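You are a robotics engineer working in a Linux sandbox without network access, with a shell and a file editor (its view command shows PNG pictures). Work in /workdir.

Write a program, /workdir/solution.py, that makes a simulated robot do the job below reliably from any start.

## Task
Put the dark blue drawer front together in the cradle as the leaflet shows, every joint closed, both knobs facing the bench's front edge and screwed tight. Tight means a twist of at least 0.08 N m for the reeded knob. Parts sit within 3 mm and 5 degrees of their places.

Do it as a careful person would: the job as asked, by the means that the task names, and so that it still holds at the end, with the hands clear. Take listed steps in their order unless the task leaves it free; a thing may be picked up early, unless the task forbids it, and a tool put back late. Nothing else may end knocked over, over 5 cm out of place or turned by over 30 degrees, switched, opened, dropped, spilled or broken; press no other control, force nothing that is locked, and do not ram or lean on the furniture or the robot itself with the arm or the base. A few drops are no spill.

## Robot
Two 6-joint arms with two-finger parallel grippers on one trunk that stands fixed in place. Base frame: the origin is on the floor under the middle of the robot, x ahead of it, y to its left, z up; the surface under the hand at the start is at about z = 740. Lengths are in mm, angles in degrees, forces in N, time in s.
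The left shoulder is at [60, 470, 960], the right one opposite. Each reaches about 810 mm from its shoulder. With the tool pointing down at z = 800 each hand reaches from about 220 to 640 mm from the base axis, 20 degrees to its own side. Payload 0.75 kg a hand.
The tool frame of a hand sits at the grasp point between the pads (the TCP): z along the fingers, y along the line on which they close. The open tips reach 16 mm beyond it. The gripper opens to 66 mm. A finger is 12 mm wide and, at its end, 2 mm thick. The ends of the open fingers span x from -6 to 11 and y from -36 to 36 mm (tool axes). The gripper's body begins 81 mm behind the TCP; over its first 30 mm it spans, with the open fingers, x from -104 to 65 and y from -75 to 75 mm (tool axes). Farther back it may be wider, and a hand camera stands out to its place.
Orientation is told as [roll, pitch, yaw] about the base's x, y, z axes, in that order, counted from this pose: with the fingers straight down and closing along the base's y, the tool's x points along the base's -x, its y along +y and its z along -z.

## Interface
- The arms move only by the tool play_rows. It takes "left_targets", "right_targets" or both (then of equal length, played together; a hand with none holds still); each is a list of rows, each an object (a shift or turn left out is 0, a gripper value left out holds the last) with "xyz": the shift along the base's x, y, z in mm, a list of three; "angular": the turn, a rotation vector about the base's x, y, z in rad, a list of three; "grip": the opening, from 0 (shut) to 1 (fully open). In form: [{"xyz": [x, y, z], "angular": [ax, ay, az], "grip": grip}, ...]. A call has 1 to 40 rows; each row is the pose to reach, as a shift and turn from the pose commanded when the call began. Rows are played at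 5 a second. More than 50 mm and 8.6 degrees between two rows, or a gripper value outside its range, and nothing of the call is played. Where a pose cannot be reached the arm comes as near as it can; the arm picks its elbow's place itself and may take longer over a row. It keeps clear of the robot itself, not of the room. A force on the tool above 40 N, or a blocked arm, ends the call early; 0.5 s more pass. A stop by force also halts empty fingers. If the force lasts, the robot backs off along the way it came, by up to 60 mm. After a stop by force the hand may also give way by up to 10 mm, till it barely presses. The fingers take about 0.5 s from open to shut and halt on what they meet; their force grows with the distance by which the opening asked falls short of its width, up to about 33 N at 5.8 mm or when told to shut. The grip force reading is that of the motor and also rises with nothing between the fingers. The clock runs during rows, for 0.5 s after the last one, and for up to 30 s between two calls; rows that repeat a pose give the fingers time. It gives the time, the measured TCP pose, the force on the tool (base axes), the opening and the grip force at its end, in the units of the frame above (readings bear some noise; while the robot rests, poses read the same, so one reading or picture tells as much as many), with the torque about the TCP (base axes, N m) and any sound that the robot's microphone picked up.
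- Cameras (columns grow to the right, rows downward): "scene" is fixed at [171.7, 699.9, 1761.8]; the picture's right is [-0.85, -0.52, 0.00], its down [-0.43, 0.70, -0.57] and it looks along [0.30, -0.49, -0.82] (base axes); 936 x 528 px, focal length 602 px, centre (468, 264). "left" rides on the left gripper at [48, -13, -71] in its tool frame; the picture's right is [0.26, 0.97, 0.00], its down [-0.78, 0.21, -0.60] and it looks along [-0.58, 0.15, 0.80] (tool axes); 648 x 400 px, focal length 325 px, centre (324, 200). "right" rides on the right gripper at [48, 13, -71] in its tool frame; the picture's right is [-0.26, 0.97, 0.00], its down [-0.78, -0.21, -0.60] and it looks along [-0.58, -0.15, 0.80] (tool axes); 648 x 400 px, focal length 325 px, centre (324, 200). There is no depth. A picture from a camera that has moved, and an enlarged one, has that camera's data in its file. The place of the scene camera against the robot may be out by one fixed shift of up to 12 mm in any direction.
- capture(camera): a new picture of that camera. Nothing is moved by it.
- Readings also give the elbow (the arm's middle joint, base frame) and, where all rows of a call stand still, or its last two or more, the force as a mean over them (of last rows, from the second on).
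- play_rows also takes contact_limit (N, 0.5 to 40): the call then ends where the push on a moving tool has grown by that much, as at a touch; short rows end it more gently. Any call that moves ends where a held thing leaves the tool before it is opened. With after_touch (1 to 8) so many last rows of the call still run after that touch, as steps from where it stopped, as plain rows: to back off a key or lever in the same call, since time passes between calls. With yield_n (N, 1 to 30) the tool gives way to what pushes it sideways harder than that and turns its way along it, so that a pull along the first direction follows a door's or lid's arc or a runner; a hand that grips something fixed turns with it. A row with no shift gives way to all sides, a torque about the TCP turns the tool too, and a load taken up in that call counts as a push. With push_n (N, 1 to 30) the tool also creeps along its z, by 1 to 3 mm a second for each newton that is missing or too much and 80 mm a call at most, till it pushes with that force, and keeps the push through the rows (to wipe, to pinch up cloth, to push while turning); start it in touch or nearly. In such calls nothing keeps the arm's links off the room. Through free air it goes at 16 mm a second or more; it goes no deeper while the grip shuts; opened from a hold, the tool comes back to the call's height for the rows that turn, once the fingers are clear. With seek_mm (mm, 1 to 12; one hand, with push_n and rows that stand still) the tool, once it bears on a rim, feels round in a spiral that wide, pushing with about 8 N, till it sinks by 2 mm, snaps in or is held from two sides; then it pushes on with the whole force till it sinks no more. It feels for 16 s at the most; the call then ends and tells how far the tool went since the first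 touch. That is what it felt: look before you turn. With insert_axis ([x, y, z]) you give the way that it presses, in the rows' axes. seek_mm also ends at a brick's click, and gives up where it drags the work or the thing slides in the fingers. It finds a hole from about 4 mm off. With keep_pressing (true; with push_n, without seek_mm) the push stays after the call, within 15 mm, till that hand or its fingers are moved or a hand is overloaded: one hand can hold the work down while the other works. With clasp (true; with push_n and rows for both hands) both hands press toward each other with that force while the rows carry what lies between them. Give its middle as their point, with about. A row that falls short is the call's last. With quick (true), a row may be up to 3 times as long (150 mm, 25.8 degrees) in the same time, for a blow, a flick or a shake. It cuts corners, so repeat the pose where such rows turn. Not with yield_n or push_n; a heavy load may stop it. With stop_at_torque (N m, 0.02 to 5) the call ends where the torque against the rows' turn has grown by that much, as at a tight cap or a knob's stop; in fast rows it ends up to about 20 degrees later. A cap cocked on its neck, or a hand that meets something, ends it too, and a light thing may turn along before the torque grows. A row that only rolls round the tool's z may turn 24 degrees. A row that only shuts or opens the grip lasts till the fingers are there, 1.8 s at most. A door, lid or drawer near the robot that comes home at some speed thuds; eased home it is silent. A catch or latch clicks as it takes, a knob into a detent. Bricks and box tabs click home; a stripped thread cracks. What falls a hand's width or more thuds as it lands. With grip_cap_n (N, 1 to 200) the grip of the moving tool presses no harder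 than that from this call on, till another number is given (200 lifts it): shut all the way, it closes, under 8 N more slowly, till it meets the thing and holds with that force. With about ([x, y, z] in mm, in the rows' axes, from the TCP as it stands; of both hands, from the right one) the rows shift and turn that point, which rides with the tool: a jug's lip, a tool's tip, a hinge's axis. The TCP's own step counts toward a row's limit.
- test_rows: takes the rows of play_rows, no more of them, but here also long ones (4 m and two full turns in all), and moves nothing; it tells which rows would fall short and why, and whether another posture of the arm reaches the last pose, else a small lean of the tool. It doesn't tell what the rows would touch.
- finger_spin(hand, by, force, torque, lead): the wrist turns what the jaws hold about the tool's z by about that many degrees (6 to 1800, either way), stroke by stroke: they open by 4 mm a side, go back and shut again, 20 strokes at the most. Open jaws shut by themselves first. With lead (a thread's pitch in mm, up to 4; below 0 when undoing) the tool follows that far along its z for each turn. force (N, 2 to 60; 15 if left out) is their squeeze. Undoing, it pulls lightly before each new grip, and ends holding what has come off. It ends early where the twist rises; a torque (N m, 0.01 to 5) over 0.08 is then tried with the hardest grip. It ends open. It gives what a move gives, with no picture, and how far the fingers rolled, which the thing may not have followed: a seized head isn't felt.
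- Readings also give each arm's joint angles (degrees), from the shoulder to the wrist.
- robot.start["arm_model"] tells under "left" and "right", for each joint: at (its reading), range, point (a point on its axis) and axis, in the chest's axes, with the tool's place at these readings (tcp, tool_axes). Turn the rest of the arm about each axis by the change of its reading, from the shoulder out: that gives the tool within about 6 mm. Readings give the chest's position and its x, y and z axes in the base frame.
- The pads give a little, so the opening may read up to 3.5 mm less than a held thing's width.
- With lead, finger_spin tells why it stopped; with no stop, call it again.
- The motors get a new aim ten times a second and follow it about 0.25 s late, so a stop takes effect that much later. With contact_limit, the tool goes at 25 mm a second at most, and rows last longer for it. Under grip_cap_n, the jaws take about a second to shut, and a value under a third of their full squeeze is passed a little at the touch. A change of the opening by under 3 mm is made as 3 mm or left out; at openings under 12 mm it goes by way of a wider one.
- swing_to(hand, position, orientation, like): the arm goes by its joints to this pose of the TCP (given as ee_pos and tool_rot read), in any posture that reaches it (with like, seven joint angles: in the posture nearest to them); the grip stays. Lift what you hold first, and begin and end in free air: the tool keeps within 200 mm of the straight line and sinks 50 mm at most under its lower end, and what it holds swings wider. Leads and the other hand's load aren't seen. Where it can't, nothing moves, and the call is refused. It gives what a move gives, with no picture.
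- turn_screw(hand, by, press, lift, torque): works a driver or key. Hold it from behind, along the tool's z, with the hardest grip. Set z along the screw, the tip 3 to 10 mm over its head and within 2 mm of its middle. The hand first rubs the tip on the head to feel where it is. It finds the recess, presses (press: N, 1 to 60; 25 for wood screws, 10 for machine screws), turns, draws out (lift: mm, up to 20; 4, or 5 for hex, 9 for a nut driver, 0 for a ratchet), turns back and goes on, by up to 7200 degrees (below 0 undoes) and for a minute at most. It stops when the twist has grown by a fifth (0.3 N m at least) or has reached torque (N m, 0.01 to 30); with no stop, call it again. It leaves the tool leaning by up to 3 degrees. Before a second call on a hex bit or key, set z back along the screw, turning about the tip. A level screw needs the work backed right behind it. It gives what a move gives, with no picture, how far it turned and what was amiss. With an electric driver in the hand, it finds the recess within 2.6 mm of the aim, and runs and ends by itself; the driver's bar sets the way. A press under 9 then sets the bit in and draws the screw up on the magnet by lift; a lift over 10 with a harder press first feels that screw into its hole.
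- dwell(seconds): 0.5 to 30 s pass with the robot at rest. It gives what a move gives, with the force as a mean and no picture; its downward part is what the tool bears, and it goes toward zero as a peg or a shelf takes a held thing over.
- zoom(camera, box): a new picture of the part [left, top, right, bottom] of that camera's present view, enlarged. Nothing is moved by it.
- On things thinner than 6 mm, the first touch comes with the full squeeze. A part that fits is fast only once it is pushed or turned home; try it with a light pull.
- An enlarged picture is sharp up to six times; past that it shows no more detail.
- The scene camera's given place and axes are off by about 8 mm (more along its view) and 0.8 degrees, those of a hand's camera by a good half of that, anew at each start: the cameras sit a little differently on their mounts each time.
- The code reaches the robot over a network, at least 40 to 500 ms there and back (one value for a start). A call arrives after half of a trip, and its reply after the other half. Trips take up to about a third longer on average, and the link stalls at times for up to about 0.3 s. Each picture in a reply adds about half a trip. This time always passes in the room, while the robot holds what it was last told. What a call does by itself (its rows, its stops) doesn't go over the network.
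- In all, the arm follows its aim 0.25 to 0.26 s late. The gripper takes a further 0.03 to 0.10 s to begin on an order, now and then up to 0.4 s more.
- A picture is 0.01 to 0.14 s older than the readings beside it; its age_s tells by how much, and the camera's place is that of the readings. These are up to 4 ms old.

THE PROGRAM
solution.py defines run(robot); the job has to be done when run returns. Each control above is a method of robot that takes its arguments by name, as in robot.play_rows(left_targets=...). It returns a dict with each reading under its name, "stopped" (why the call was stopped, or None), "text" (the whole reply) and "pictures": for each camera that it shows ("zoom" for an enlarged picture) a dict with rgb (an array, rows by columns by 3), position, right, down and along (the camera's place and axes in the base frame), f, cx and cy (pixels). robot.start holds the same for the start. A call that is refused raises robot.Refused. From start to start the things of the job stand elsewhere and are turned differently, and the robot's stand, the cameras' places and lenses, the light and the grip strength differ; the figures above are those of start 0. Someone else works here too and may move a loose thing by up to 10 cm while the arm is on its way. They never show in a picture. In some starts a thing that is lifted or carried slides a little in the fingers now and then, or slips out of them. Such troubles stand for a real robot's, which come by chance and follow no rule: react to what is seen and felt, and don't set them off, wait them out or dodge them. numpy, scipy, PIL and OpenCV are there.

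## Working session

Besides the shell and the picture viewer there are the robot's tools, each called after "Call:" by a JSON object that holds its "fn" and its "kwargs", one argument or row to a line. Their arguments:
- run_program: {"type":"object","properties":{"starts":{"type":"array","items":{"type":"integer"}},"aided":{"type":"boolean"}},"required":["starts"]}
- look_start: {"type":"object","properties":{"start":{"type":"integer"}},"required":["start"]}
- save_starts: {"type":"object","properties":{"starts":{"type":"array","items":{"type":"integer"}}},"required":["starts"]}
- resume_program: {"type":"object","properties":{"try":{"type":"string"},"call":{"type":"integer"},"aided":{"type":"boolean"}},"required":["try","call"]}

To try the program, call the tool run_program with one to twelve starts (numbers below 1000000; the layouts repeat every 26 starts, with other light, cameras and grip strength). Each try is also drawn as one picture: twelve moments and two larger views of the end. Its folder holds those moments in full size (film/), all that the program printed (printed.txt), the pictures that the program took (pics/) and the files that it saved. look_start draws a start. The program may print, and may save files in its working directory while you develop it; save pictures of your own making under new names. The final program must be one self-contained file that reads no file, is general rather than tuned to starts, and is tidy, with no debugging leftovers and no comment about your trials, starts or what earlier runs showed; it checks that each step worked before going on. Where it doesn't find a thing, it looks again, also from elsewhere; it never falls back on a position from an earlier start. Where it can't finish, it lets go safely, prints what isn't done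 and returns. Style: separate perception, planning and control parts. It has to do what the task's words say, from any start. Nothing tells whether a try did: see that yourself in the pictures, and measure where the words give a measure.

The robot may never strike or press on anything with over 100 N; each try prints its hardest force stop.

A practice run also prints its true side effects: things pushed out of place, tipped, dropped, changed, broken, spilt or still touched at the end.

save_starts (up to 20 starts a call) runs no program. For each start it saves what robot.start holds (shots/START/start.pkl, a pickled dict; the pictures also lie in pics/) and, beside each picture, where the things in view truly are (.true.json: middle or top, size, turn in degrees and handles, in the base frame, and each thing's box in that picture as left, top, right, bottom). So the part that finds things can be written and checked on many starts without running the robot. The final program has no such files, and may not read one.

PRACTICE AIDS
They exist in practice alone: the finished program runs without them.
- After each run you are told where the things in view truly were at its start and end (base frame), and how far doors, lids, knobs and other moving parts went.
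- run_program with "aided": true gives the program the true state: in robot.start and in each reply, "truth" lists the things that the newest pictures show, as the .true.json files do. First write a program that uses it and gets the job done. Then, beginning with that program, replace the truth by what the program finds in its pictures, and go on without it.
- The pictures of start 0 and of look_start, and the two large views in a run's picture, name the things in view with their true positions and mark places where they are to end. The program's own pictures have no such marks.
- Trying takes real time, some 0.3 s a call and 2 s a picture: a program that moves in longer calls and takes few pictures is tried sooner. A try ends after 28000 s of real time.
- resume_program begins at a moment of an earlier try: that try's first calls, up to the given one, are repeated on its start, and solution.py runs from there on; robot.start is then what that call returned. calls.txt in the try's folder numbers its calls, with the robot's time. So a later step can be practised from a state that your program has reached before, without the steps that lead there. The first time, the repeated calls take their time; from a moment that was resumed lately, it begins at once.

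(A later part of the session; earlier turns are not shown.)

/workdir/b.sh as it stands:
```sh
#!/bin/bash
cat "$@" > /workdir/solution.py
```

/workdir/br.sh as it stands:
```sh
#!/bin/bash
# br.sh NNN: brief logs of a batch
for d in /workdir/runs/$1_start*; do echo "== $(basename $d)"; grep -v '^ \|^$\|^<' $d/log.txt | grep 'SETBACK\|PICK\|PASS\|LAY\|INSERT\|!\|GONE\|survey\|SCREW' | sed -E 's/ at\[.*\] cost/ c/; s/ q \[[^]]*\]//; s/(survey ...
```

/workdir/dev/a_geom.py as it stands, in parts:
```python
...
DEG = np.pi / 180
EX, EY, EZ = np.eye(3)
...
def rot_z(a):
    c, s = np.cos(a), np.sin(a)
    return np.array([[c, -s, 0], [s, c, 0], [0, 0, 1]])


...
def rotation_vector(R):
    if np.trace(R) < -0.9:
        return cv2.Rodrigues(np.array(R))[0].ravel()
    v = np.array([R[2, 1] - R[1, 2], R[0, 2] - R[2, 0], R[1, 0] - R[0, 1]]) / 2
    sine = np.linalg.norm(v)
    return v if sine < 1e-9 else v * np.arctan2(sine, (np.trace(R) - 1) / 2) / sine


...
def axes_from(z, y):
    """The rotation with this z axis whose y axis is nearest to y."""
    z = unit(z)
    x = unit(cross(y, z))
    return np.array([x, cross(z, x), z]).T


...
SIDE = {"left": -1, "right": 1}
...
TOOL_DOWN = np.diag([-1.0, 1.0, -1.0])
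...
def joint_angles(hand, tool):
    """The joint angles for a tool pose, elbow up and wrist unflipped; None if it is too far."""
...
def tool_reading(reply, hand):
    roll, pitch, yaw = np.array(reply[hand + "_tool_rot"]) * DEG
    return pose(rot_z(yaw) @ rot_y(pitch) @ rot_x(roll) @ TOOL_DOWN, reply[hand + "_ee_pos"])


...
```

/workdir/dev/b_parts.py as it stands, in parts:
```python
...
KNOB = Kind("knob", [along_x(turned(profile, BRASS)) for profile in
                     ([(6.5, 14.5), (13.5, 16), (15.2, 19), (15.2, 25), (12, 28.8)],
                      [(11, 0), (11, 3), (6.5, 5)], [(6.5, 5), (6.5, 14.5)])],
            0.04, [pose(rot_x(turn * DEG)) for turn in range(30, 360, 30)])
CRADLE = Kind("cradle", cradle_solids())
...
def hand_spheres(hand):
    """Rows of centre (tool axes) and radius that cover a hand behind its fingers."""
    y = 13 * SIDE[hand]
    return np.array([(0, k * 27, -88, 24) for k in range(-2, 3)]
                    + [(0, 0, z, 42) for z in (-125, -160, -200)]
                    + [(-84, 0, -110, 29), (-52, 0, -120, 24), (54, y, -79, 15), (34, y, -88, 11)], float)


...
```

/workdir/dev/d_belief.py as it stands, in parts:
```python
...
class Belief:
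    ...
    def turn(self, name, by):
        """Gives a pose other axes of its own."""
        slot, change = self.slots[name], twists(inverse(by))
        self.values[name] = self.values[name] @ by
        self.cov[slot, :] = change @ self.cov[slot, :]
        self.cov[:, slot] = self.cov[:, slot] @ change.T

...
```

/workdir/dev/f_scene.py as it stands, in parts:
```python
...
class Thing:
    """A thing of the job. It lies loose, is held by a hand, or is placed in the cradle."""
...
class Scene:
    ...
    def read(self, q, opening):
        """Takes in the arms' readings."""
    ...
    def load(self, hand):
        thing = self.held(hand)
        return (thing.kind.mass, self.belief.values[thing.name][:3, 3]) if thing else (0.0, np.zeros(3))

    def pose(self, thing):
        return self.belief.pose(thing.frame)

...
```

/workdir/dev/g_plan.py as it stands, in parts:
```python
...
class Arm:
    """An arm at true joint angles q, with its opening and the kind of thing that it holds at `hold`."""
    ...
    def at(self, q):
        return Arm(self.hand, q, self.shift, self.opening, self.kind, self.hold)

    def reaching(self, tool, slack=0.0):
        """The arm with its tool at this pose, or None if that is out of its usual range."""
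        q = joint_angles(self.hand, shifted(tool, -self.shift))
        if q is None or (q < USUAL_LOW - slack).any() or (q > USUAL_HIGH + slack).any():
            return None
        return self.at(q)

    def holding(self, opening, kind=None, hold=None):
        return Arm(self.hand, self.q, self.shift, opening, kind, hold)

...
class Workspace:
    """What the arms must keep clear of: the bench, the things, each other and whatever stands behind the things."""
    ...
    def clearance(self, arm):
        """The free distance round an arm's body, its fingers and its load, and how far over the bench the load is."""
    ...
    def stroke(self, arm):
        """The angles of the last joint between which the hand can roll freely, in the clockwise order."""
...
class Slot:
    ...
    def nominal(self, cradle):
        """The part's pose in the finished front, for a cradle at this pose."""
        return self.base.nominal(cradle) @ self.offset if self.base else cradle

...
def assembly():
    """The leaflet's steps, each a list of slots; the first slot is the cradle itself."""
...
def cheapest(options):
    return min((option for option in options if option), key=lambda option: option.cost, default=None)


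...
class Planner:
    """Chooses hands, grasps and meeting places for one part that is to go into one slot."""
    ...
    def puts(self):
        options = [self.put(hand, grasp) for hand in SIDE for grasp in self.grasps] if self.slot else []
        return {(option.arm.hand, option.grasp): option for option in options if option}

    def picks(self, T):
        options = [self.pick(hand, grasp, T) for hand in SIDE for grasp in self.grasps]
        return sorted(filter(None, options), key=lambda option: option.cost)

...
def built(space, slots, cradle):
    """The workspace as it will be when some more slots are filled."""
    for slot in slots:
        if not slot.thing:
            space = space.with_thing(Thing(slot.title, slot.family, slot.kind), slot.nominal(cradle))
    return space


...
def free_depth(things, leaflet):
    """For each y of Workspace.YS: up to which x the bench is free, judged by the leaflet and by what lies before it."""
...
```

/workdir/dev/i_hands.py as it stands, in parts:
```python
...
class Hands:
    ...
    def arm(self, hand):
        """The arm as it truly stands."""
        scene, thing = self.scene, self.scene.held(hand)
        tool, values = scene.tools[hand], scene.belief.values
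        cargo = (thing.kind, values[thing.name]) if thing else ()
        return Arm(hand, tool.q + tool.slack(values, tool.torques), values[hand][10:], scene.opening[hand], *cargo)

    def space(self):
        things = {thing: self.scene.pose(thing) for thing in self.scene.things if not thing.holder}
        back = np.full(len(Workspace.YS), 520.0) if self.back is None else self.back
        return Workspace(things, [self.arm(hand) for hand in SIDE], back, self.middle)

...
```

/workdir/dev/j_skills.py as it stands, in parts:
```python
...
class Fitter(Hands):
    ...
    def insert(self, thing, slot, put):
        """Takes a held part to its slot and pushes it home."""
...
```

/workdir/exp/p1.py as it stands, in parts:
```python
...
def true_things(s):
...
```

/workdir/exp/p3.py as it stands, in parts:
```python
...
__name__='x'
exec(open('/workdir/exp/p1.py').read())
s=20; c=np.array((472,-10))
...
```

View /workdir/start0/pics/000_scene.png

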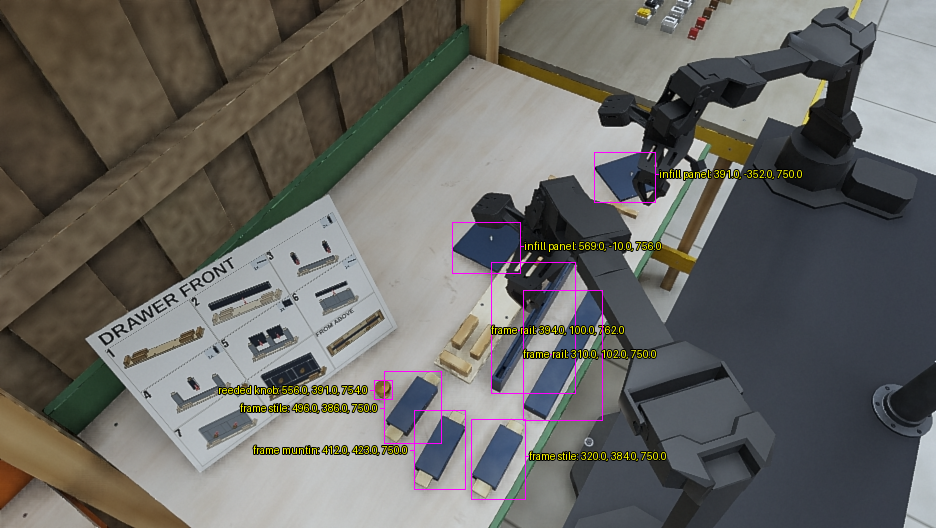

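```bash
cd /workdir; ./br.sh 012; ls runs/015_start7 | head -40; ls shots | wc -l; cat exp/p1.py | head -60; cat exp/off.py
```

```text
== 012_start3
[11 11] survey tied 8 of 8 [] 5s
[29 57] SETBACK the groove of the upright can't be made out ['advance', 'take_stock', 'identify']
[36 78] PICK rail 39 left w20 c 0.3 bottom rail
[44 93] INSERT bottom rail left cost 0.2
[64 118] PICK upright 24 left w45 c 0.5 left stile
[74 136] INSERT left stile left cost 0.3
[92 161] PICK upright 43 left w45 c 2.0 right stile
[101 176] PASS upright 43 w20 c 0.4 [394.4  43.1 862.3]
[118 206] INSERT right stile right cost 0.3
[138 239] PICK upright 41 left w45 c 0.2 muntin
[146 254] INSERT muntin left cost 0.1
[165 284] PICK panel 14 right w5 c 0.3 right panel
[174 301] INSERT right panel right cost 0.1
[208 351] PICK panel 17 right w5 c 3.1 left panel
[217 365] PASS panel 17 w8 c 0.4 [347.9 -35.  894.7]
[233 394] INSERT left panel left cost 0.2
[280 441] PICK rail 37 right w45 c 2.7 top rail
[290 459] PASS rail 37 w20 c 0.2 [368.3 -64.1 909.3]
[304 477] INSERT top rail left cost 0.1
[322 503] PICK knob 45 left w30 c 6.0 left knob
[330 519] LAY knob 45 [431.2 568.5 740. ] cost 5.0
[340 539] PICK knob 45 left w30 c 6.0 left knob
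[348 550] INSERT left knob left cost 2.4
[356 578] SETBACK the knob isn't where it should be ['advance', 'deliver', 'screw_on', 'line_up', 'find', 'expect']
[357 580] LAY knob 45 [439.4 511.9 740. ] cost 5.0
[368 604] PICK knob 49 right w30 c 6.0 left knob
[376 620] LAY knob 49 [ 481.7 -390.5  740. ] cost 5.0
[386 635] PICK knob 49 right w30 c 6.0 left knob
[395 646] LAY knob 49 [ 500.6 -315.7  740. ] cost 5.0
[405 661] PICK knob 49 right w30 c 6.0 left knob
[414 676] LAY knob 49 [ 527.6 -452.2  740. ] cost 5.0
[424 696] PICK knob 49 right w30 c 6.0 left knob
[432 707] LAY knob 49 [ 478.7 -387.5  740. ] cost 5.0
[442 726] PICK knob 49 right w30 c 6.0 left knob
[450 738] LAY knob 49 [ 447.4 -462.7  740. ] cost 5.0
[460 755] PICK knob 49 right w30 c 6.0 left knob
[470 770] LAY knob 49 [ 500.1 -339.   740. ] cost 5.0
[480 787] PICK knob 49 right w30 c 6.0 left knob
[488 797] LAY knob 49 [ 468.  -282.4  740. ] cost 5.0
[498 818] PICK knob 49 right w30 c 6.0 left knob
[511 835] LAY knob 49 [ 477.7 -469.6  740. ] cost 5.0
[521 851] PICK knob 49 right w30 c 6.0 left knob
[529 862] LAY knob 49 [ 506.3 -403.8  740. ] cost 5.0
[539 881] PICK knob 49 right w30 c 6.0 left knob
[547 890] LAY knob 49 [ 494.4 -396.   740. ] cost 5.0
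[557 905] PICK knob 49 right w30 c 6.0 left knob
[566 921] LAY knob 49 [ 435.3 -370.4  740. ] cost 5.0
[576 937] PICK knob 49 right w30 c 6.0 left knob
[584 950] LAY knob 49 [ 429.7 -361.2  740. ] cost 5.0
[594 964] PICK knob 49 right w30 c 6.0 left knob
[603 974] LAY knob 49 [ 510.7 -421.8  740. ] cost 5.0
[613 995] PICK knob 49 right w30 c 6.0 left knob
[621 1009] LAY knob 49 [ 485.6 -359.9  740. ] cost 5.0
[631 1024] PICK knob 49 right w30 c 6.0 left knob
[639 1038] LAY knob 49 [ 458.9 -361.3  740. ] cost 5.0
[649 1058] PICK knob 49 right w30 c 6.0 left knob
[658 1070] LAY knob 49 [ 507.4 -468.6  740. ] cost 5.0
[668 1085] PICK knob 49 right w30 c 6.0 left knob
[676 1096] LAY knob 49 [ 409.5 -315.3  740. ] cost 5.0
[686 1113] PICK knob 45 left w30 c 6.0 left knob
[696 1126] INSERT left knob left cost 2.3
[703 1147] SETBACK the knob isn't where it should be ['advance', 'deliver', 'screw_on', 'line_up', 'find', 'expect']
== 012_start5
[11 11] survey tied 8 of 8 [] 6s
[15 27] PICK panel 33 left w5 c 7.0 None
[25 41] LAY panel 33 [548.5 616.7 744. ] cost 0.7
[34 58] PICK rail 30 left w20 c 0.3 bottom rail
[42 70] INSERT bottom rail left cost 0.2
[62 93] PICK upright 20 left w45 c 0.5 left stile
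[70 109] INSERT left stile left cost 0.1
[88 136] PICK upright 35 left w45 c 2.1 right stile
[98 158] PASS upright 35 w20 c 0.4 [438.9  -9.4 860.9]
[115 192] INSERT right stile right cost 0.3
[134 226] PICK upright 14 left w45 c 0.2 muntin
[142 242] INSERT muntin left cost 0.1
[164 272] PICK panel 33 left w5 c 0.1 left panel
[172 289] INSERT left panel left cost 0.1
[201 327] PICK panel 8 right w5 c 0.8 right panel
[210 338] INSERT right panel right cost 0.1
[252 387] PICK rail 27 right w45 c 2.6 top rail
[261 404] PASS rail 27 w20 c 0.3 [389.6 -54.6 926. ]
[276 429] INSERT top rail left cost 0.1
[301 466] PICK knob 43 left w30 c 6.1 left knob
[309 481] LAY knob 43 [503.4 623.4 740. ] cost 5.0
[319 497] PICK knob 43 left w30 c 6.0 left knob
[327 506] INSERT left knob left cost 2.3
[334 523] SETBACK the knob isn't where it should be ['advance', 'deliver', 'screw_on', 'line_up', 'find', 'expect']
[335 525] INSERT left knob left cost 2.1
== 012_start7
[11 13] survey tied 7 of 8 [] 5s
[15 26] SETBACK the upright isn't where it should be ['advance', 'take_stock', 'identify', 'expect']
[30 52] survey tied 8 of 8 [] 1s
[34 62] PICK rail 24 left w20 c 1.7 bottom rail
[44 78] INSERT bottom rail left cost 0.7
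[65 105] PICK upright 12 left w45 c 0.3 left stile
[73 120] INSERT left stile left cost 0.0
[93 151] PICK upright 43 left w45 c 2.1 right stile
[103 168] PASS upright 43 w20 c 0.4 [335.8 -34.9 867.2]
[118 199] INSERT right stile right cost 0.3
[136 229] PICK upright 31 left w45 c 0.4 muntin
[144 247] INSERT muntin left cost 0.1
[162 278] PICK panel 8 right w5 c 0.4 right panel
[170 296] INSERT right panel right cost 0.3
[204 352] PICK panel 27 right w5 c 2.2 left panel
[213 371] INSERT left panel right cost 1.5
[249 431] PICK rail 22 right w45 c 3.5 top rail
[259 451] PASS rail 22 w20 c 1.6 [401.8  42.9 891. ]
[275 492] INSERT top rail left cost 0.8
[294 525] PICK knob 16 left w30 c 1.1 left knob
[303 542] INSERT left knob left cost 1.2
== 012_start8
[11 10] survey tied 8 of 8 [] 6s
[17 30] PICK panel 42 right w5 c 7.1 None
[26 42] LAY panel 42 [ 548.3 -516.6  744. ] cost 0.3
[35 55] PICK rail 39 right w20 c 0.4 bottom rail
[43 66] INSERT bottom rail right cost 0.2
[62 90] SETBACK the bottom rail isn't home ['advance', 'deliver', 'insert', 'check_home']
[63 91] PICK upright 24 left w45 c 0.4 left stile
[72 107] INSERT left stile left cost 0.1
[73 110]   ! play_rows stopped in row 10 (left hand): the held thing left the tool; the commanded pose is now the measured one | stopped in row 10 (left hand): the held thing left the tool; the comman
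[73 110] SETBACK the upright isn't where it should be ['advance', 'deliver', 'insert', 'bring_up', 'travel', 'follow']
[87 131] survey tied 8 of 8 [] 1s
[89 136] PICK upright 58 left w45 c 0.2 left stile
[97 150] INSERT left stile left cost 0.1
[115 176] PICK upright 10 left w45 c 1.9 right stile
[125 188] PASS upright 10 w20 c 0.3 [369.7  87.8 881.4]
[141 218] INSERT right stile right cost 0.3
[159 238] PICK upright 17 left w45 c 1.2 muntin
[167 253] INSERT muntin left cost 1.0
[186 278] PICK panel 42 right w5 c 0.1 right panel
[196 297] INSERT right panel right cost 0.1
[226 342] SETBACK the panel isn't where it should be ['advance', 'deliver', 'insert', 'push_in', 'press', 'follow']
calls.txt
film
film.png
log.txt
look0318.jpg
look0318.pkl
look0322.jpg
look0322.pkl
look0326.jpg
look0326.pkl
look0333.jpg
look0333.pkl
look0344.jpg
look0344.pkl
look0355.jpg
look0355.pkl
look0364.jpg
look0364.pkl
look0409.jpg
look0409.pkl
pics
printed.txt
solution.py
state0316_t579.80.pkl
state0410_t761.90.pkl
26
exec(open('/workdir/exp/off.py').read())
CR={}
def true_things(s):
    out={}
    for t in truth(s):
        n=t['name'].split()[-1]; c=np.array(t['centre']); a=t['yaw']*DEG
        if n=='rail': T=pose(rot_z(a+np.pi/2)@(np.eye(3) if t['tilt']==0 else rot_y(-np.pi/2)),c); k=RAIL; f='rail'
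        elif n in('stile','muntin'): T=pose(rot_z(a-np.pi/2)@FACE_UP,c); k=STILE if n=='stile' else MUNTIN; f='upright'
        elif n=='panel': T=pose(rot_z(a+np.pi/2)@FACE_UP,c-6*EZ); k=PANEL; f='panel'
        else: T=pose(FACE_UP,(c[0],c[1],740)); k=KNOB; f='knob'
        out[Thing(n,f,k)]=T
    return out
def cradle_of(s,things):
    st=pickle.load(open(f'shots/{s}/start.pkl','rb'))
    S=Scene(st); S.read(*readq(st)); V=[]
    for h in SIDE: S.place_camera(h,S.view(h,st['pictures'][h]))
    V=[S.view(c,st['pictures'][c],lasting=True) for c in('scene','left','right')]
    tied=S.survey(V); print(s,len(tied),compare(S,s),S.missing(),flush=True)
    return S.cradle and S.pose(S.cradle)[:2,3]
if __name__=='__main__':
    C={s:cradle_of(s,None) for s in range(26)}; pickle.dump(C,open('/tmp/C.pkl','wb'))
import sys,pickle,json,time,glob
for f in sorted(glob.glob('/workdir/dev/[a-y]_*.py')): exec(compile(open(f).read(),f,'exec'))
np.set_printoptions(precision=2,suppress=True,linewidth=190)
def overlay_k(rgb,E,shift=None,k=1,gam=0.7):
    im=cv2.resize((255*(rgb/255.)**gam).astype(np.uint8),None,fx=k,fy=k,interpolation=cv2.INTER_CUBIC)
    for e in E:
        sh=np.zeros_like(e.pixels) if shift is None else shift
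        if hasattr(e,'offsets'): w,t=e.misfit(sh,np.full(len(sh),1.5))
        else: t=np.ones(len(sh))
        for u,n,tt,f in zip(e.pixels+sh,e.normal,t,e.firm):
            c=((0,255,0) if f else (0,220,255)) if tt>0.2 else (255,0,0)
            a=((u+0.5)*k-0.5); tn=np.array([n[1],-n[0]])*2*k
            cv2.line(im,tuple((16*(a-tn)).astype(int).tolist()),tuple((16*(a+tn)).astype(int).tolist()),c,1,cv2.LINE_AA,4)
    return im
def sheet(ims,cols,path='/tmp/a.png'):
    h=max(i.shape[0] for i in ims); w=max(i.shape[1] for i in ims)
    W=np.zeros((h*((len(ims)+cols-1)//cols),w*cols,3),np.uint8)
    for k,i in enumerate(ims): W[k//cols*h:k//cols*h+i.shape[0],k%cols*w:k%cols*w+i.shape[1]]=i
    cv2.imwrite(path,W[...,::-1])
def truth(s):
    th={}
    for f in glob.glob(f'/workdir/shots/{s%26}/pics/*.true.json'):
        for t in json.load(open(f))['things']: th[(t['name'],tuple(t['centre']))]=t
    return [t for t in th.values() if t['name']!='leaflet']
def compare(S,s):
    tr=truth(s); o=[]
    for t in S.things:
        T=S.pose(t); c=apply(T,(t.kind.probes.min(0)+t.kind.probes.max(0))/2)
        if t.family=='cradle': o.append('cradle %s %.1f'%(T[:2,3].round(1),np.degrees(np.arctan2(T[1,0],T[0,0])))); continue
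        m=min(tr,key=lambda x:np.linalg.norm(x['centre']-c)); o.append('%s/%s%s'%(t.family[:2],m['name'].split()[-1][:2],(c-m['centre']).round(0).astype(int)))
    return ' '.join(o)
def readq(r): return {h:joint_angles(h,tool_reading(r,h)) for h in SIDE},{h:r[h+'_grip_width'] for h in SIDE}

def load(path):
    """scene, views, extra of a stashed look or survey"""
    S,V,X=loads(open(path,'rb').read()); d=os.path.dirname(path)
    calls=[int(l.split()[0]) for l in open(d+'/calls.txt') if 'capture' in l or 'zoom' in l]
    files=dict(zip(calls[::-1],sorted(glob.glob(d+'/pics/*.png'))[::-1]))
    for v in V:
        f=[files[v.picture.call]]
        rgb=cv2.imread(f[0])[...,::-1]; p=Picture(dict(v.picture.info,rgb=rgb),v.picture.balance); p.rgb=rgb; p.info=v.picture.info; p.call=v.picture.call; v.picture=p
    return S,V,X
```

```bash
cd /workdir; cat shots/*/pics/*.true.json | python3 -c "
import sys,re,collections
print(collections.Counter(re.findall(r'\"name\": \"([^\"]*)\"',sys.stdin.read())))"; ls /tmp/C.pkl; python3 - <<'E'
import pickle
print(pickle.load(open('/tmp/C.pkl','rb')))
E
cat runs/015_start7/printed.txt; grep -v checkpoint runs/015_start7/log.txt | cut -c1-200 | head -90
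```

```text
Counter({'frame rail': 156, 'frame stile': 156, 'infill panel': 156, 'reeded knob': 156, 'frame muntin': 78, 'leaflet': 45})
/tmp/C.pkl
{0: array([462.97486057,  93.89094919]), 1: None, 2: None, 3: array([471.53232225,  87.9380941 ]), 4: array([473.43348527, -59.68057643]), 5: array([472.81288257,  90.6827839 ]), 6: array([476.07927889, 138.35474123]), 7: array([519.029779  ,  37.26187498]), 8: array([471.86239108, -53.38945212]), 9: array([469.87205825, 137.30375455]), 10: None, 11: array([468.60925255,  90.44886698]), 12: None, 13: array([ 473.81626201, -107.97188518]), 14: array([480.38728411,  89.81125836]), 15: array([473.57641065,  86.51296666]), 16: array([446.72441231,  98.14617407]), 17: array([465.27365767,  94.01952744]), 18: array([470.4501734 ,  93.81276992]), 19: array([466.80100715,  89.71181013]), 20: array([474.01952482,  -8.22094849]), 21: array([467.05107081,  43.21552313]), 22: array([463.8092111 ,  91.36338456]), 23: None, 24: array([467.19781968,  92.29300424]), 25: array([518.74422692,  87.77370386])}
resumed /workdir/runs/014_start7/state0316_t579.80.pkl
NotImplementedError: knob
[316 580] INSERT left knob left cost 0.6 q [  61.   42.  106. -116.   78.  122.]
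[318 584]     look knob 16 d0.5/0.5 0/0 17/27 18/27   ERR [-0.3 -0.9  0.8]
[322 589]     look knob 16 d0.3/1.7 58/76 57/73 60/74   ERR [-0.2 -1.   0.7]
[322 589]     lift 22.8..23.8 aside 2.5 [-23.3   0.8   2.3] rot [-0.3 -1.9 -0.7] F [-3.  3.  5.]
[326 593]     look knob 16 d0.2/0.4 50/71 54/76 56/78   ERR [-0.8  0.1  0.5]
[326 593]     lift 15.8..16.0 aside 0.5 [-15.9  -0.1  -0.4] rot [ 0.  -0.3 -0.1] F [  4.  -9. -10.]
[333 603]     look knob 16 d1.5/0.6 78/106 69/85 70/86   ERR [ 0.5 -1.1  0.1]
[333 603]     lift 3.4..3.7 aside 0.4 [-3.5 -0.3 -0.1] rot [-0.   0.3  0.5] F 
[333 603] TRUE [([498.0, 119.0, 846.0], 91)] [[516.0, -39.0, 846.0], [516.0, 119.0, 846.0]] lean [ 0.  -0.7  0.4]
[335 606] SCREW range 167.1083907519868 17.108390751986786
[336 611] SCREW 0 0.03 29.2 8.7 [484.6, 131.9, 839.5] lag -1.13
[337 616] SCREW 1 0.03 29.2 8.3 [484.9, 133.0, 840.5] lag -1.25
[338 621] SCREW 2 -0.01 29.2 7.7 [484.3, 132.3, 840.8] lag -1.18
[339 626] SCREW 3 0.07 29.2 8.3 [484.5, 131.6, 841.9] lag -0.87
[340 631] SCREW 4 0.02 29.2 7.6 [484.3, 131.0, 843.0] lag -1.26
[341 636] SCREW 5 0.00 29.2 8.6 [484.4, 130.6, 843.2] lag -0.89
[344 638]     look knob 16 d1.8/0.4 67/98 75/86   ERR [-1.1 -0.1  0.3]
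[344 638]     lift 1.8..2.2 aside 0.6 [-2.   0.5 -0.1] rot [-0.   0.6  0.2] F 
[344 638] TRUE [([500.0, 120.0, 846.0], 90)] [[516.0, -37.0, 846.0], [515.0, 120.0, 846.0]] lean [ 0.1 -0.6  0.4]
[347 646] SCREW 6 0.01 29.2 6.9 [486.7, 130.9, 839.5] lag -0.41
[348 653] SCREW 7 0.05 29.2 8.1 [486.3, 130.8, 839.7] lag 0.06
[349 658] SCREW 8 0.04 29.2 7.7 [486.7, 131.2, 840.0] lag -0.33
[350 664] SCREW 9 0.04 29.2 9.0 [486.6, 131.4, 840.0] lag -0.49
[351 669] SCREW 10 0.03 29.2 8.5 [486.1, 131.9, 840.5] lag -0.54
[352 674] SCREW 11 0.03 29.2 7.9 [485.9, 131.0, 839.2] lag -0.14
[355 675]     look knob 16 d2.8/0.6 74/93 49/76 60/79   ERR [-1.4  0.1  0.7]
[355 675]     lift -0.4..-0.0 aside 1.2 [ 0.2 -1.2 -0.2] rot [-0.   0.3  0.7] F 
[355 675] TRUE [([501.0, 117.0, 845.0], 92)] [[514.0, -39.0, 846.0], [514.0, 117.0, 846.0]] lean [ 0.1 -1.7  0.4]
[358 683] SCREW 12 -0.01 29.2 7.9 [487.2, 131.0, 838.8] lag -0.69
[359 689] SCREW 13 0.14 29.5 5.9 [486.7, 130.7, 839.3] lag -0.87
[360 694] SCREW 14 0.14 29.5 7.4 [486.9, 130.5, 841.0] lag -1.02
[361 700] SCREW 15 0.16 29.5 5.4 [487.1, 129.8, 842.1] lag -1.00
[364 701]     look knob 16 d1.1/0.7 64/86 66/79 66/77   ERR [-1.3  0.2  0.4]
[364 701]     lift -0.8..-0.5 aside 0.3 [ 0.7 -0.2  0. ] rot [-0.2  0.6  0.1] F 
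[364 701] TRUE [([503.0, 119.0, 846.0], 90)] [[516.0, -39.0, 846.0], [515.0, 119.0, 846.0]] lean [ 0.1 -0.7  0.4]
[368 708] SCREW hard 1 0.28 lag -1.00
[369 710] SCREW hard 2 0.37 lag -1.32
[370 711] SCREW hard 3 0.45 lag -1.71
[371 712] SCREW hard 4 0.47 lag -1.77
[372 714] SCREW hard 5 0.51 lag -2.05
[373 715] SCREW hard 6 0.54 lag -2.02
[374 716] SCREW hard 7 0.62 lag -2.46
[375 718] SCREW hard 8 0.62 lag -2.32
[376 719] SCREW hard 9 0.64 lag -2.38
[377 720] SCREW hard 10 0.66 lag -2.58
[378 721] SCREW hard 11 0.55 lag -2.05
[379 722] SCREW hard 12 0.49 lag -1.95
[380 724] SCREW hard 13 0.54 lag -2.10
[381 725] SCREW hard 14 0.29 lag -1.11
[382 726] SCREW hard 15 0.38 lag -1.50
[383 728] SCREW hard 16 0.39 lag -1.16
[384 729] SCREW hard 17 0.42 lag -1.57
[385 730] SCREW hard 18 0.44 lag -1.95
[386 732] SCREW hard 19 0.47 lag -2.03
[387 733] SCREW hard 20 0.45 lag -1.77
[388 734] SCREW hard 21 0.55 lag -1.83
[389 736] SCREW hard 22 0.18 lag -1.09
[390 737] SCREW hard 23 0.52 lag -2.29
[391 738] SCREW hard 24 0.76 lag -2.61
[392 739] SCREW hard 25 0.46 lag -1.99
[393 740] SCREW hard 26 0.44 lag -1.80
[394 742] SCREW hard 27 0.23 lag -1.33
[395 743] SCREW hard 28 0.30 lag -1.41
[396 744] SCREW hard 29 0.13 lag -0.68
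[397 746] SCREW hard 30 0.39 lag -1.76
[398 747] SCREW hard 31 0.57 lag -2.27
[399 748] SCREW hard 32 0.34 lag -2.04
[400 749] SCREW hard 33 0.30 lag -1.13
[401 751] SCREW hard 34 0.10 lag -0.55
[402 752] SCREW hard 35 0.14 lag -0.74
[403 753] SCREW hard 36 0.15 lag -0.98
[404 754] SCREW hard 37 0.14 lag -0.70
[405 756] SCREW hard 38 0.16 lag -0.91
[406 758]   ! play_rows stopped in row 2 (left hand): the held thing left the tool; the commanded pose is now the measured one | stopped in row 2 (left hand): the held thing left the tool; the command
[406 758] SCREW hard 39 -0.00 lag -0.20
[409 759]     look knob 16 d0.8/2.6 20/28 63/87 51/84   ERR [-1.3 -1.   1.3]
[409 759]     lift -1.3..-0.2 aside 1.1 [ 0.7 -0.9  0.5] rot [-0.2 -0.5  2.4] F 
[409 759] TRUE [([496.0, 117.0, 844.0], 95)] [[509.0, -41.0, 846.0], [509.0, 117.0, 846.0]] lean [ 0.1 -5.2  0.4]
[409 759] Traceback (most recent call last):
  File "solution.py", line 2682, in run
    try: job.advance()
         ~~~~~~~~~~~^^
  File "solution.py", line 2532, in advance
    return self.deliver(self.scene.held(hand), slots)
           ~~~~~~~~~~~~^^^^^^^^^^^^^^^^^^^^^^^^^^^^^^
  File "solution.py", line 2516, in deliver
    return (self.screw_on if thing.kind is KNOB else self.insert)(thing, planner.slot, put)
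           ~~~~~~~~~~~~~~~~~~~~~~~~~~~~~~~~~~~~~~~~~~~~~~~~~~~~~~^^^^^^^^^^^^^^^^^^^^^^^^^^
  File "solution.py", line 2444, in screw_on
    raise NotImplementedError("knob")
```

```bash
cd /workdir; cat > exp/p4.py <<'E'
__name__='x'
exec(open('/workdir/exp/p1.py').read())
C=pickle.load(open('/tmp/C.pkl','rb')); C.update({1:(472,90),2:(472,-10),10:(472,-10),12:(472,-10),23:(472,-10),16:(472,90)})
for s in map(int,sys.argv[1:]):
    t0=time.time()
    th=true_things(s); c=np.array(C[s]); c=np.round((c-(22,40))/50)*50+(22,40)
    back=free_depth(th,np.zeros((0,3)))
    th={t:T for t,T in th.items() if t.kind is KNOB}; knobs=list(th)
    cr=Thing('cradle','cradle',CRADLE); th[cr]=pose(None,(*c,740))
    arms=[Arm(h,joint_angles(h,pose(TOOL_DOWN,(280,-SIDE[h]*470,1020))),np.zeros(3),66) for h in SIDE]
    W=Workspace(th,arms,back,c[1]); steps=assembly(); steps[0][0].thing=cr
    W=built(W,[sl for st in steps[1:-1] for sl in st],th[cr]); o=[]
    for slot in steps[-1]:
        P=Planner(W,knobs[0],slot,slot.base.nominal(th[cr]))
        for h in SIDE:
            b=cheapest(p for (hh,g),p in P.puts.items() if hh==h)
            if b:
                a=P.arms[h].reaching(P.base@slot.offset@b.turn@b.grasp.tool); r=np.array(P.space.stroke(a.holding(38)))/DEG
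            o.append('%s<-%s %s'%(slot.title[0],h[0],b and '%.1f q%s %s'%(b.cost,(b.arm.q/DEG).round().astype(int),r.round().astype(int))))
    for k in knobs:
        P=Planner(W,k); pk=[p for p in P.picks(th[k]) if p.grasp.cost==0]
        o.append('%s:%s'%(th[k][:2,3].astype(int),{p.arm.hand[0]:round(p.cost,1) for p in pk[::-1]}))
    print(s,c,' | '.join(o).replace('np.float64',''),flush=True)
E
python3 exp/p4.py $(seq 0 25)
```

```text
0 [472.  90.] l<-l None | l<-r None | r<-l None | r<-r None | [556 391]:{'l': (0.4)} | [ 459 -138]:{}
1 [472.  90.] l<-l None | l<-r None | r<-l None | r<-r None | [377 525]:{'l': (0.1)} | [ 424 -332]:{'r': (0.0)}
2 [472. -10.] l<-l None | l<-r None | r<-l None | r<-r None | [422 434]:{'l': (0.0)} | [ 535 -439]:{'r': (0.4)}
3 [472.  90.] l<-l None | l<-r None | r<-l None | r<-r None | [509 564]:{'l': (0.2)} | [ 431 -416]:{'r': (0.0)}
4 [472. -60.] l<-l None | l<-r None | r<-l None | r<-r None | [316 431]:{'l': (0.4)} | [ 344 -445]:{'r': (0.3)}
5 [472.  90.] l<-l None | l<-r None | r<-l None | r<-r None | [372 553]:{'l': (0.1)} | [ 579 -326]:{'r': (0.6)}
6 [472. 140.] l<-l None | l<-r None | r<-l None | r<-r None | [438 632]:{'l': (0.0)} | [ 602 -216]:{}
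7 [522.  40.] l<-l 0.4 q[  60   41  106 -116   74  120] [166  10] | l<-r None | r<-l None | r<-r 0.9 q[  65   49   86 -109   72   18] [ -3 165] | [393 538]:{'l': (0.1)} | [ 420 -408]:{'r': (0.0)}
8 [472. -60.] l<-l None | l<-r None | r<-l None | r<-r None | [318 354]:{'l': (0.3)} | [ 445 -565]:{'r': (0.9)}
9 [472. 140.] l<-l None | l<-r None | r<-l None | r<-r None | [337 638]:{'l': (0.1)} | [ 451 -320]:{'r': (0.0)}
10 [472. -10.] l<-l None | l<-r None | r<-l None | r<-r None | [467 447]:{'l': (0.1)} | [ 345 -447]:{'r': (0.3)}
11 [472.  90.] l<-l None | l<-r None | r<-l None | r<-r None | [475 589]:{'l': (0.0)} | [ 329 -455]:{'r': (0.4)}
12 [472. -10.] l<-l None | l<-r None | r<-l None | r<-r None | [491 447]:{'l': (0.0)} | [ 576 -420]:{'r': (0.5)}
13 [ 472. -110.] l<-l None | l<-r None | r<-l None | r<-r None | [472 333]:{'l': (0.0)} | [ 446 -351]:{'r': (1.0)}
14 [472.  90.] l<-l None | l<-r None | r<-l None | r<-r None | [391 595]:{'l': (0.0)} | [ 561 -328]:{'r': (0.1)}
15 [472.  90.] l<-l None | l<-r None | r<-l None | r<-r None | [461 557]:{'l': (0.1)} | [ 354 -406]:{'r': (0.2)}
16 [472.  90.] l<-l None | l<-r None | r<-l None | r<-r None | [468 593]:{'l': (0.3)} | [ 327 -321]:{'r': (0.2)}
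17 [472.  90.] l<-l None | l<-r None | r<-l None | r<-r None | [439 533]:{'l': (0.0)} | [ 402 -359]:{'r': (0.0)}
18 [472.  90.] l<-l None | l<-r None | r<-l None | r<-r None | [322 531]:{'l': (0.4)} | [ 331 -314]:{'r': (0.2)}
19 [472.  90.] l<-l None | l<-r None | r<-l None | r<-r None | [439 603]:{'l': (0.2)} | [ 398 -341]:{'r': (0.0)}
20 [472. -10.] l<-l None | l<-r None | r<-l None | r<-r None | [511 437]:{'l': (0.4)} | [ 587 -122]:{}
21 [472.  40.] l<-l None | l<-r None | r<-l None | r<-r None | [339 466]:{'l': (0.3)} | [ 578 -353]:{'r': (0.3)}
22 [472.  90.] l<-l None | l<-r None | r<-l None | r<-r None | [378 576]:{'l': (0.1)} | [ 419 -369]:{'r': (0.0)}
23 [472. -10.] l<-l None | l<-r None | r<-l None | r<-r None | [393 507]:{'l': (0.1)} | [ 511 -404]:{'r': (0.3)}
24 [472.  90.] l<-l None | l<-r None | r<-l None | r<-r None | [478 506]:{'l': (0.5)} | [ 411 -347]:{'r': (0.0)}
25 [522.  90.] l<-l 0.3 q[  56   37  116 -121   75  127] [167  17] | l<-r None | r<-l 1.2 q[  66   53   78 -106   72  103] [166  -8] | r<-r None | [503 503]:{'l': (0.0)} | [ 375 -323]:{'r': (0.1)}
```

```bash
cd /workdir; cat > exp/p5.py <<'E'
__name__='x'
exec(open('/workdir/exp/p1.py').read())
for cx,cy in ((472,90),(472,-10),(472,-110),(472,140),(522,40)):
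    cr=Thing('cradle','cradle',CRADLE); th={cr:pose(None,(cx,cy,740))}
    arms=[Arm(h,joint_angles(h,pose(TOOL_DOWN,(280,-SIDE[h]*470,1020))),np.zeros(3),66) for h in SIDE]
    W=Workspace(th,[],np.full(len(Workspace.YS),650.),cy); steps=assembly(); steps[0][0].thing=cr
    W=built(W,[sl for st in steps[1:-1] for sl in st],th[cr])
    for slot in steps[-1]:
        for a in arms:
          T=slot.nominal(th[cr]); o=[]
          for lift in (0,24):
            tool=pose(axes_from(EX,EY),T[:3,3]-(28.5+lift)*EX)
            q=joint_angles(a.hand,tool)
            if q is None: o.append('far'); continue
            cl=[]
            for r in range(-180,180,30):
                q[5]=r*DEG; cl.append(int(W.clearance(a.holding(38).at(q.copy()))[0]))
            o.append('%s %s'%((q[:5]/DEG).round().astype(int),cl))
          print(cx,cy,slot.title[0],a.hand[0],*o)
E
python3 exp/p5.py
```

```text
472 90 l l [  59   45  116 -119   80] [24, 24, 24, 24, 17, -3, -2, 20, 24, 24, 24, 24] [  63   44  119 -116   82] [1, 1, 1, 1, 1, -3, -3, 1, 1, 1, 1, 1]
472 90 l r far far
472 90 r l [  69   59   78 -106   76] [24, 24, 24, 22, -1, -4, 14, 24, 24, 24, 24, 24] [  71   57   81 -104   78] [1, 1, 1, 1, -1, -4, 1, 1, 1, 1, 1, 1]
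472 90 r r [  70   62   71 -104   75] [24, 24, 24, 17, -3, -2, 19, 24, 24, 24, 24, 24] [  72   61   74 -103   77] [1, 1, 1, 1, -2, -3, 1, 1, 1, 1, 1, 1]
472 -10 l l [  66   52   94 -110   77] [24, 24, 24, 24, 4, -5, 6, 24, 24, 24, 24, 24] [  69   51   97 -108   79] [1, 1, 1, 1, 1, -5, 1, 1, 1, 1, 1, 1]
472 -10 l r [ 72  73  45 -99  74] [17, 17, 17, 5, -5, 5, 17, 17, 17, 17, 17, 17] [ 74  71  50 -98  76] [1, 1, 1, 1, -5, 1, 1, 1, 1, 1, 1, 1]
472 -10 r l [ 72  80  30 -96  73] [13, 13, 13, 0, -5, 12, 13, 13, 13, 13, 13, 13] [ 74  77  37 -96  76] [0, 0, 0, 0, -5, 0, 0, 0, 0, 0, 0, 0]
472 -10 r r [  65   50   99 -112   77] [24, 24, 24, 24, 6, -5, 3, 24, 24, 24, 24, 24] [  68   49  102 -110   79] [1, 1, 1, 1, 1, -5, 1, 1, 1, 1, 1, 1]
472 -110 l l [  70   65   63 -103   75] [22, 22, 22, 13, -4, 0, 22, 22, 22, 22, 22, 22] [  73   64   66 -101   77] [1, 1, 1, 1, -4, -1, 1, 1, 1, 1, 1, 1]
472 -110 l r [  68   56   84 -107   76] [24, 24, 24, 24, 0, -5, 11, 24, 24, 24, 24, 24] [  70   55   87 -106   78] [1, 1, 1, 1, 0, -5, 1, 1, 1, 1, 1, 1]
472 -110 r l far far
472 -110 r r [  57   44  120 -122   81] [24, 24, 24, 24, 20, -2, -3, 17, 24, 24, 24, 24] [  61   43  123 -118   83] [1, 1, 1, 1, 1, -2, -4, 1, 1, 1, 1, 1]
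472 140 l l [  54   43  125 -125   83] [24, 24, 24, 24, 24, 0, -4, 13, 24, 24, 24, 24] [  58   42  128 -121   85] [1, 1, 1, 1, 1, 0, -5, 1, 1, 1, 1, 1]
472 140 l r far far
472 140 r l [  66   53   92 -110   77] [24, 24, 24, 24, 3, -5, 7, 24, 24, 24, 24, 24] [  69   52   95 -108   79] [1, 1, 1, 1, 1, -5, 1, 1, 1, 1, 1, 1]
472 140 r r [  71   71   50 -100   74] [18, 18, 18, 6, -5, 3, 18, 18, 18, 18, 18, 18] [ 74  69  54 -99  76] [1, 1, 1, 1, -5, 1, 1, 1, 1, 1, 1, 1]
522 40 l l [  57   50  100 -119   74] [49, 38, 29, 34, 8, -5, 2, 31, 29, 34, 39, 37] [  60   49  103 -117   76] [46, 38, 29, 33, 9, -5, 1, 29, 29, 33, 40, 37]
522 40 l r far far
522 40 r l [  66   70   51 -103   69] [38, 29, 34, 8, -5, 2, 31, 29, 34, 39, 37, 49] [  68   68   56 -103   72] [39, 29, 33, 10, -5, 1, 28, 29, 33, 39, 36, 39]
522 40 r r [  62   58   79 -111   71] [49, 32, 29, 25, 0, -4, 12, 32, 29, 41, 36, 40] [  64   57   83 -110   74] [46, 33, 29, 26, 0, -5, 11, 33, 29, 40, 37, 40]
```

```bash
cd /workdir; cat > exp/t6.py <<'E'
def run(robot):
    import re
    hand="left"; T0=tool_reading(robot.start,hand)
    for y,z in ((170,846),(170,830),(10,846)):
        for roll in (0,90):
            R=axes_from(EX,EY)@rot_z(roll*DEG)
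            if R[2,0]<-0.5: R=R@rot_z(np.pi)
            tg=[pose(R,(450,y,950))]+[pose(R,(x,y,z)) for x in range(450,350,-5)]
            rows=[{"xyz":(T[:3,3]-T0[:3,3]).tolist(),"angular":rotation_vector(T[:3,:3]@T0[:3,:3].T).tolist()} for T in tg]
            try: r=robot.test_rows(left_targets=rows); print(y,z,roll,R[:,0].round(1),r["text"][:420])
            except robot.Refused as e: print(y,z,roll,"refused",e)
E
./b.sh dev/a_geom.py dev/b_parts.py exp/t6.py
```

```text
(no output)
```

Call:
{"fn": "run_program", "kwargs": {
  "starts": [0],
  "aided": true
}}

```text
start 0: the program ran to its end; ended at 0 s after 6 calls; force stops 0; side effects: none; picture: runs/016_start0/film.png
truly, at the start (base frame, mm): frame rail middle [394.0, 100.0, 762.0], turned -88.0 degrees; frame rail middle [310.0, 102.0, 750.0], turned -88.0 degrees; frame stile middle [320.0, 384.0, 750.0], turned 2.0 degrees; frame muntin middle [412.0, 423.0, 750.0], turned 5.0 degrees; frame stile middle [496.0, 386.0, 750.0], turned 1.0 degrees; infill panel middle [569.0, -10.0, 756.0], turned 87.0 degrees; infill panel middle [391.0, -352.0, 750.0], turned 55.0 degrees; reeded knob middle [556.0, 391.0, 754.0], turned 169.0 degrees; reeded knob middle [459.0, -138.0, 754.0], turned -161.0 degrees
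truly, at the end (base frame, mm): frame rail middle [394.0, 100.0, 762.0], turned -88.0 degrees; frame rail middle [310.0, 102.0, 750.0], turned -88.0 degrees; frame stile middle [320.0, 384.0, 750.0], turned 2.0 degrees; frame muntin middle [412.0, 423.0, 750.0], turned 5.0 degrees; frame stile middle [496.0, 386.0, 750.0], turned 1.0 degrees; infill panel middle [569.0, -10.0, 756.0], turned 87.0 degrees; infill panel middle [391.0, -352.0, 750.0], turned 55.0 degrees; reeded knob middle [556.0, 391.0, 754.0], turned 169.0 degrees; reeded knob middle [459.0, -138.0, 754.0], turned -161.0 degrees
170 846 0 [0. 0. 1.] left hand would fall short: row 15, 16, 17, 18, 19, 20, 21 (row 15: the arm would meet the robot's body; short by 5.0 mm and 0.0 degrees; no clear posture reaches the last pose from here; it does with the tool turned by [0.0, 0.0, -15.0] degrees about the base axes)
170 846 90 [ 0.  1. -0.] left hand would fall short: row 15, 16, 17, 18, 19, 20, 21 (row 15: the arm would meet the robot's body; short by 4.0 mm and 0.0 degrees; no clear posture reaches the last pose from here; it does with the tool turned by [0.0, 15.0, 0.0] degrees about the base axes)
170 830 0 [0. 0. 1.] left hand would fall short: row 14, 15, 16, 17, 18, 19, 20, 21 (row 14: the arm would meet the robot's body; short by 7.0 mm and 0.0 degrees; no clear posture reaches the last pose from here; it does with the tool turned by [0.0, 11.0, -11.0] degrees about the base axes)
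170 830 90 [ 0.  1. -0.] left hand would fall short: row 14, 15, 16, 17, 18, 19, 20, 21 (row 14: the arm would meet the robot's body; short by 7.0 mm and 0.0 degrees; no clear posture reaches the last pose from here; it does with the tool turned by [0.0, 15.0, 0.0] degrees about the base axes)
10 846 0 [0. 0. 1.] left hand would fall short: row 1, 2, 3, 4, 5, 6, 7, 8, 9, 10, 11, 12, 13, 14, 15, 16, 17, 18, 19, 20, 21 (row 1: the arm would meet the other arm; short by 168.0 mm and 123.0 degrees; no clear posture reaches the last pose from here; it does with the tool turned by [0.0, 11.0, -11.0] degrees about the base axes)
10 846 90 [ 0.  1. -0.] left hand would fall short: row 1, 2, 3, 4, 5, 6, 7, 8, 9, 10, 11, 12, 13, 14, 15, 16, 17, 18, 19, 20, 21 (row 1: the arm would meet the other arm; short by 125.0 mm and 61.0 degrees; no clear posture reaches the last pose from here; it does with the tool turned by [0.0, 15.0, 0.0] degrees about the base axes)
```

```bash
cd /workdir; python3 - <<'E'
import sys; sys.path.insert(0,'/workdir/exp'); from ed import *
sub('b_parts.py','for z in (-125, -160, -200)]','for z in (-125, -155, -185)]')
E
python3 exp/p5.py | grep -v far | cut -c1-200;  python3 exp/p4.py 0 2 4 6 13 21
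```

```text
472 90 l l [  59   45  116 -119   80] [38, 38, 30, 31, 17, -3, -2, 20, 30, 31, 38, 36] [  63   44  119 -116   82] [16, 16, 16, 16, 16, -3, -3, 16, 16, 16, 16, 16]
472 90 r l [  69   59   78 -106   76] [27, 27, 27, 22, -1, -4, 14, 27, 27, 27, 27, 27] [  71   57   81 -104   78] [14, 14, 14, 14, -1, -4, 13, 14, 14, 14, 14, 14]
472 90 r r [  70   62   71 -104   75] [24, 24, 24, 17, -3, -2, 19, 24, 24, 24, 24, 24] [  72   61   74 -103   77] [12, 12, 12, 12, -2, -3, 12, 12, 12, 12, 12, 12]
472 -10 l l [  66   52   94 -110   77] [31, 31, 29, 31, 4, -5, 6, 31, 29, 31, 31, 31] [  69   51   97 -108   79] [16, 16, 16, 16, 5, -5, 5, 16, 16, 16, 16, 16]
472 -10 l r [ 72  73  45 -99  74] [17, 17, 17, 5, -5, 5, 17, 17, 17, 17, 17, 17] [ 74  71  50 -98  76] [3, 3, 3, 3, -5, 3, 3, 3, 3, 3, 3, 3]
472 -10 r l [ 72  80  30 -96  73] [13, 13, 13, 0, -5, 12, 13, 13, 13, 13, 13, 13] [ 74  77  37 -96  76] [0, 0, 0, 0, -5, 0, 0, 0, 0, 0, 0, 0]
472 -10 r r [  65   50   99 -112   77] [33, 33, 29, 33, 6, -5, 3, 33, 29, 33, 33, 33] [  68   49  102 -110   79] [16, 16, 16, 16, 7, -5, 3, 16, 16, 16, 16, 16]
472 -110 l l [  70   65   63 -103   75] [22, 22, 22, 13, -4, 0, 22, 22, 22, 22, 22, 22] [  73   64   66 -101   77] [9, 9, 9, 9, -4, -1, 9, 9, 9, 9, 9, 9]
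472 -110 l r [  68   56   84 -107   76] [28, 28, 28, 26, 0, -5, 11, 28, 28, 28, 28, 28] [  70   55   87 -106   78] [16, 16, 16, 16, 0, -5, 10, 16, 16, 16, 16, 16]
472 -110 r r [  57   44  120 -122   81] [38, 39, 31, 30, 20, -2, -3, 17, 31, 30, 39, 36] [  61   43  123 -118   83] [16, 16, 16, 16, 16, -2, -4, 15, 16, 16, 16, 16]
472 140 l l [  54   43  125 -125   83] [35, 39, 32, 29, 24, 0, -4, 13, 32, 29, 39, 36] [  58   42  128 -121   85] [16, 16, 16, 16, 16, 0, -5, 12, 16, 16, 16, 16]
472 140 r l [  66   53   92 -110   77] [31, 31, 29, 31, 3, -5, 7, 31, 29, 31, 31, 31] [  69   52   95 -108   79] [16, 16, 16, 16, 4, -5, 6, 16, 16, 16, 16, 16]
472 140 r r [  71   71   50 -100   74] [18, 18, 18, 6, -5, 3, 18, 18, 18, 18, 18, 18] [ 74  69  54 -99  76] [5, 5, 5, 5, -5, 2, 5, 5, 5, 5, 5, 5]
522 40 l l [  57   50  100 -119   74] [49, 38, 29, 34, 8, -5, 2, 31, 29, 34, 39, 37] [  60   49  103 -117   76] [46, 38, 29, 33, 9, -5, 1, 29, 29, 33, 40, 37]
522 40 r l [  66   70   51 -103   69] [38, 29, 34, 8, -5, 2, 31, 29, 34, 39, 37, 49] [  68   68   56 -103   72] [39, 29, 33, 10, -5, 1, 28, 29, 33, 39, 36, 39]
522 40 r r [  62   58   79 -111   71] [49, 32, 29, 25, 0, -4, 12, 32, 29, 41, 36, 40] [  64   57   83 -110   74] [46, 33, 29, 26, 0, -5, 11, 33, 29, 40, 37, 40]
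0 [472.  90.] l<-l 0.8 q[  63   35  122 -115   80  129] [164  20] | l<-r None | r<-l 1.5 q[  71   50   84 -103   77  136] [163  -5] | r<-r 2.0 q[  72   53   77 -102   76   12] [-10 164] | [556 391]:{'l': (0.4)} | [ 459 -138]:{}
2 [472. -10.] l<-l 1.0 q[  69   44   99 -107   77  115] [167   5] | l<-r None | r<-l None | r<-r 1.0 q[  68   41  104 -109   78   28] [  8 164] | [422 434]:{'l': (0.0)} | [ 535 -439]:{'r': (0.4)}
4 [472. -60.] l<-l 1.4 q[  71   49   86 -104   77  137] [164  -4] | l<-r None | r<-l None | r<-r 0.8 q[  65   37  116 -113   79   35] [ 15 165] | [316 431]:{'l': (0.4)} | [ 344 -445]:{'r': (0.3)}
6 [472. 140.] l<-l 0.7 q[  58   32  131 -121   81  136] [164  26] | l<-r None | r<-l 1.1 q[  69   44   98 -107   77  114] [166   4] | r<-r None | [438 632]:{'l': (0.0)} | [ 602 -216]:{}
13 [ 472. -110.] l<-l None | l<-r 1.3 q[  71   48   90 -105   77   19] [ -2 166] | r<-l None | r<-r 0.8 q[  61   33  126 -117   80   42] [ 22 166] | [472 333]:{'l': (0.0)} | [ 446 -351]:{'r': (1.0)}
21 [472.  40.] l<-l 0.9 q[  66   39  111 -111   78  122] [162  12] | l<-r None | r<-l None | r<-r 1.2 q[  70   47   92 -105   77   20] [  0 168] | [339 466]:{'l': (0.3)} | [ 578 -353]:{'r': (0.3)}
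```

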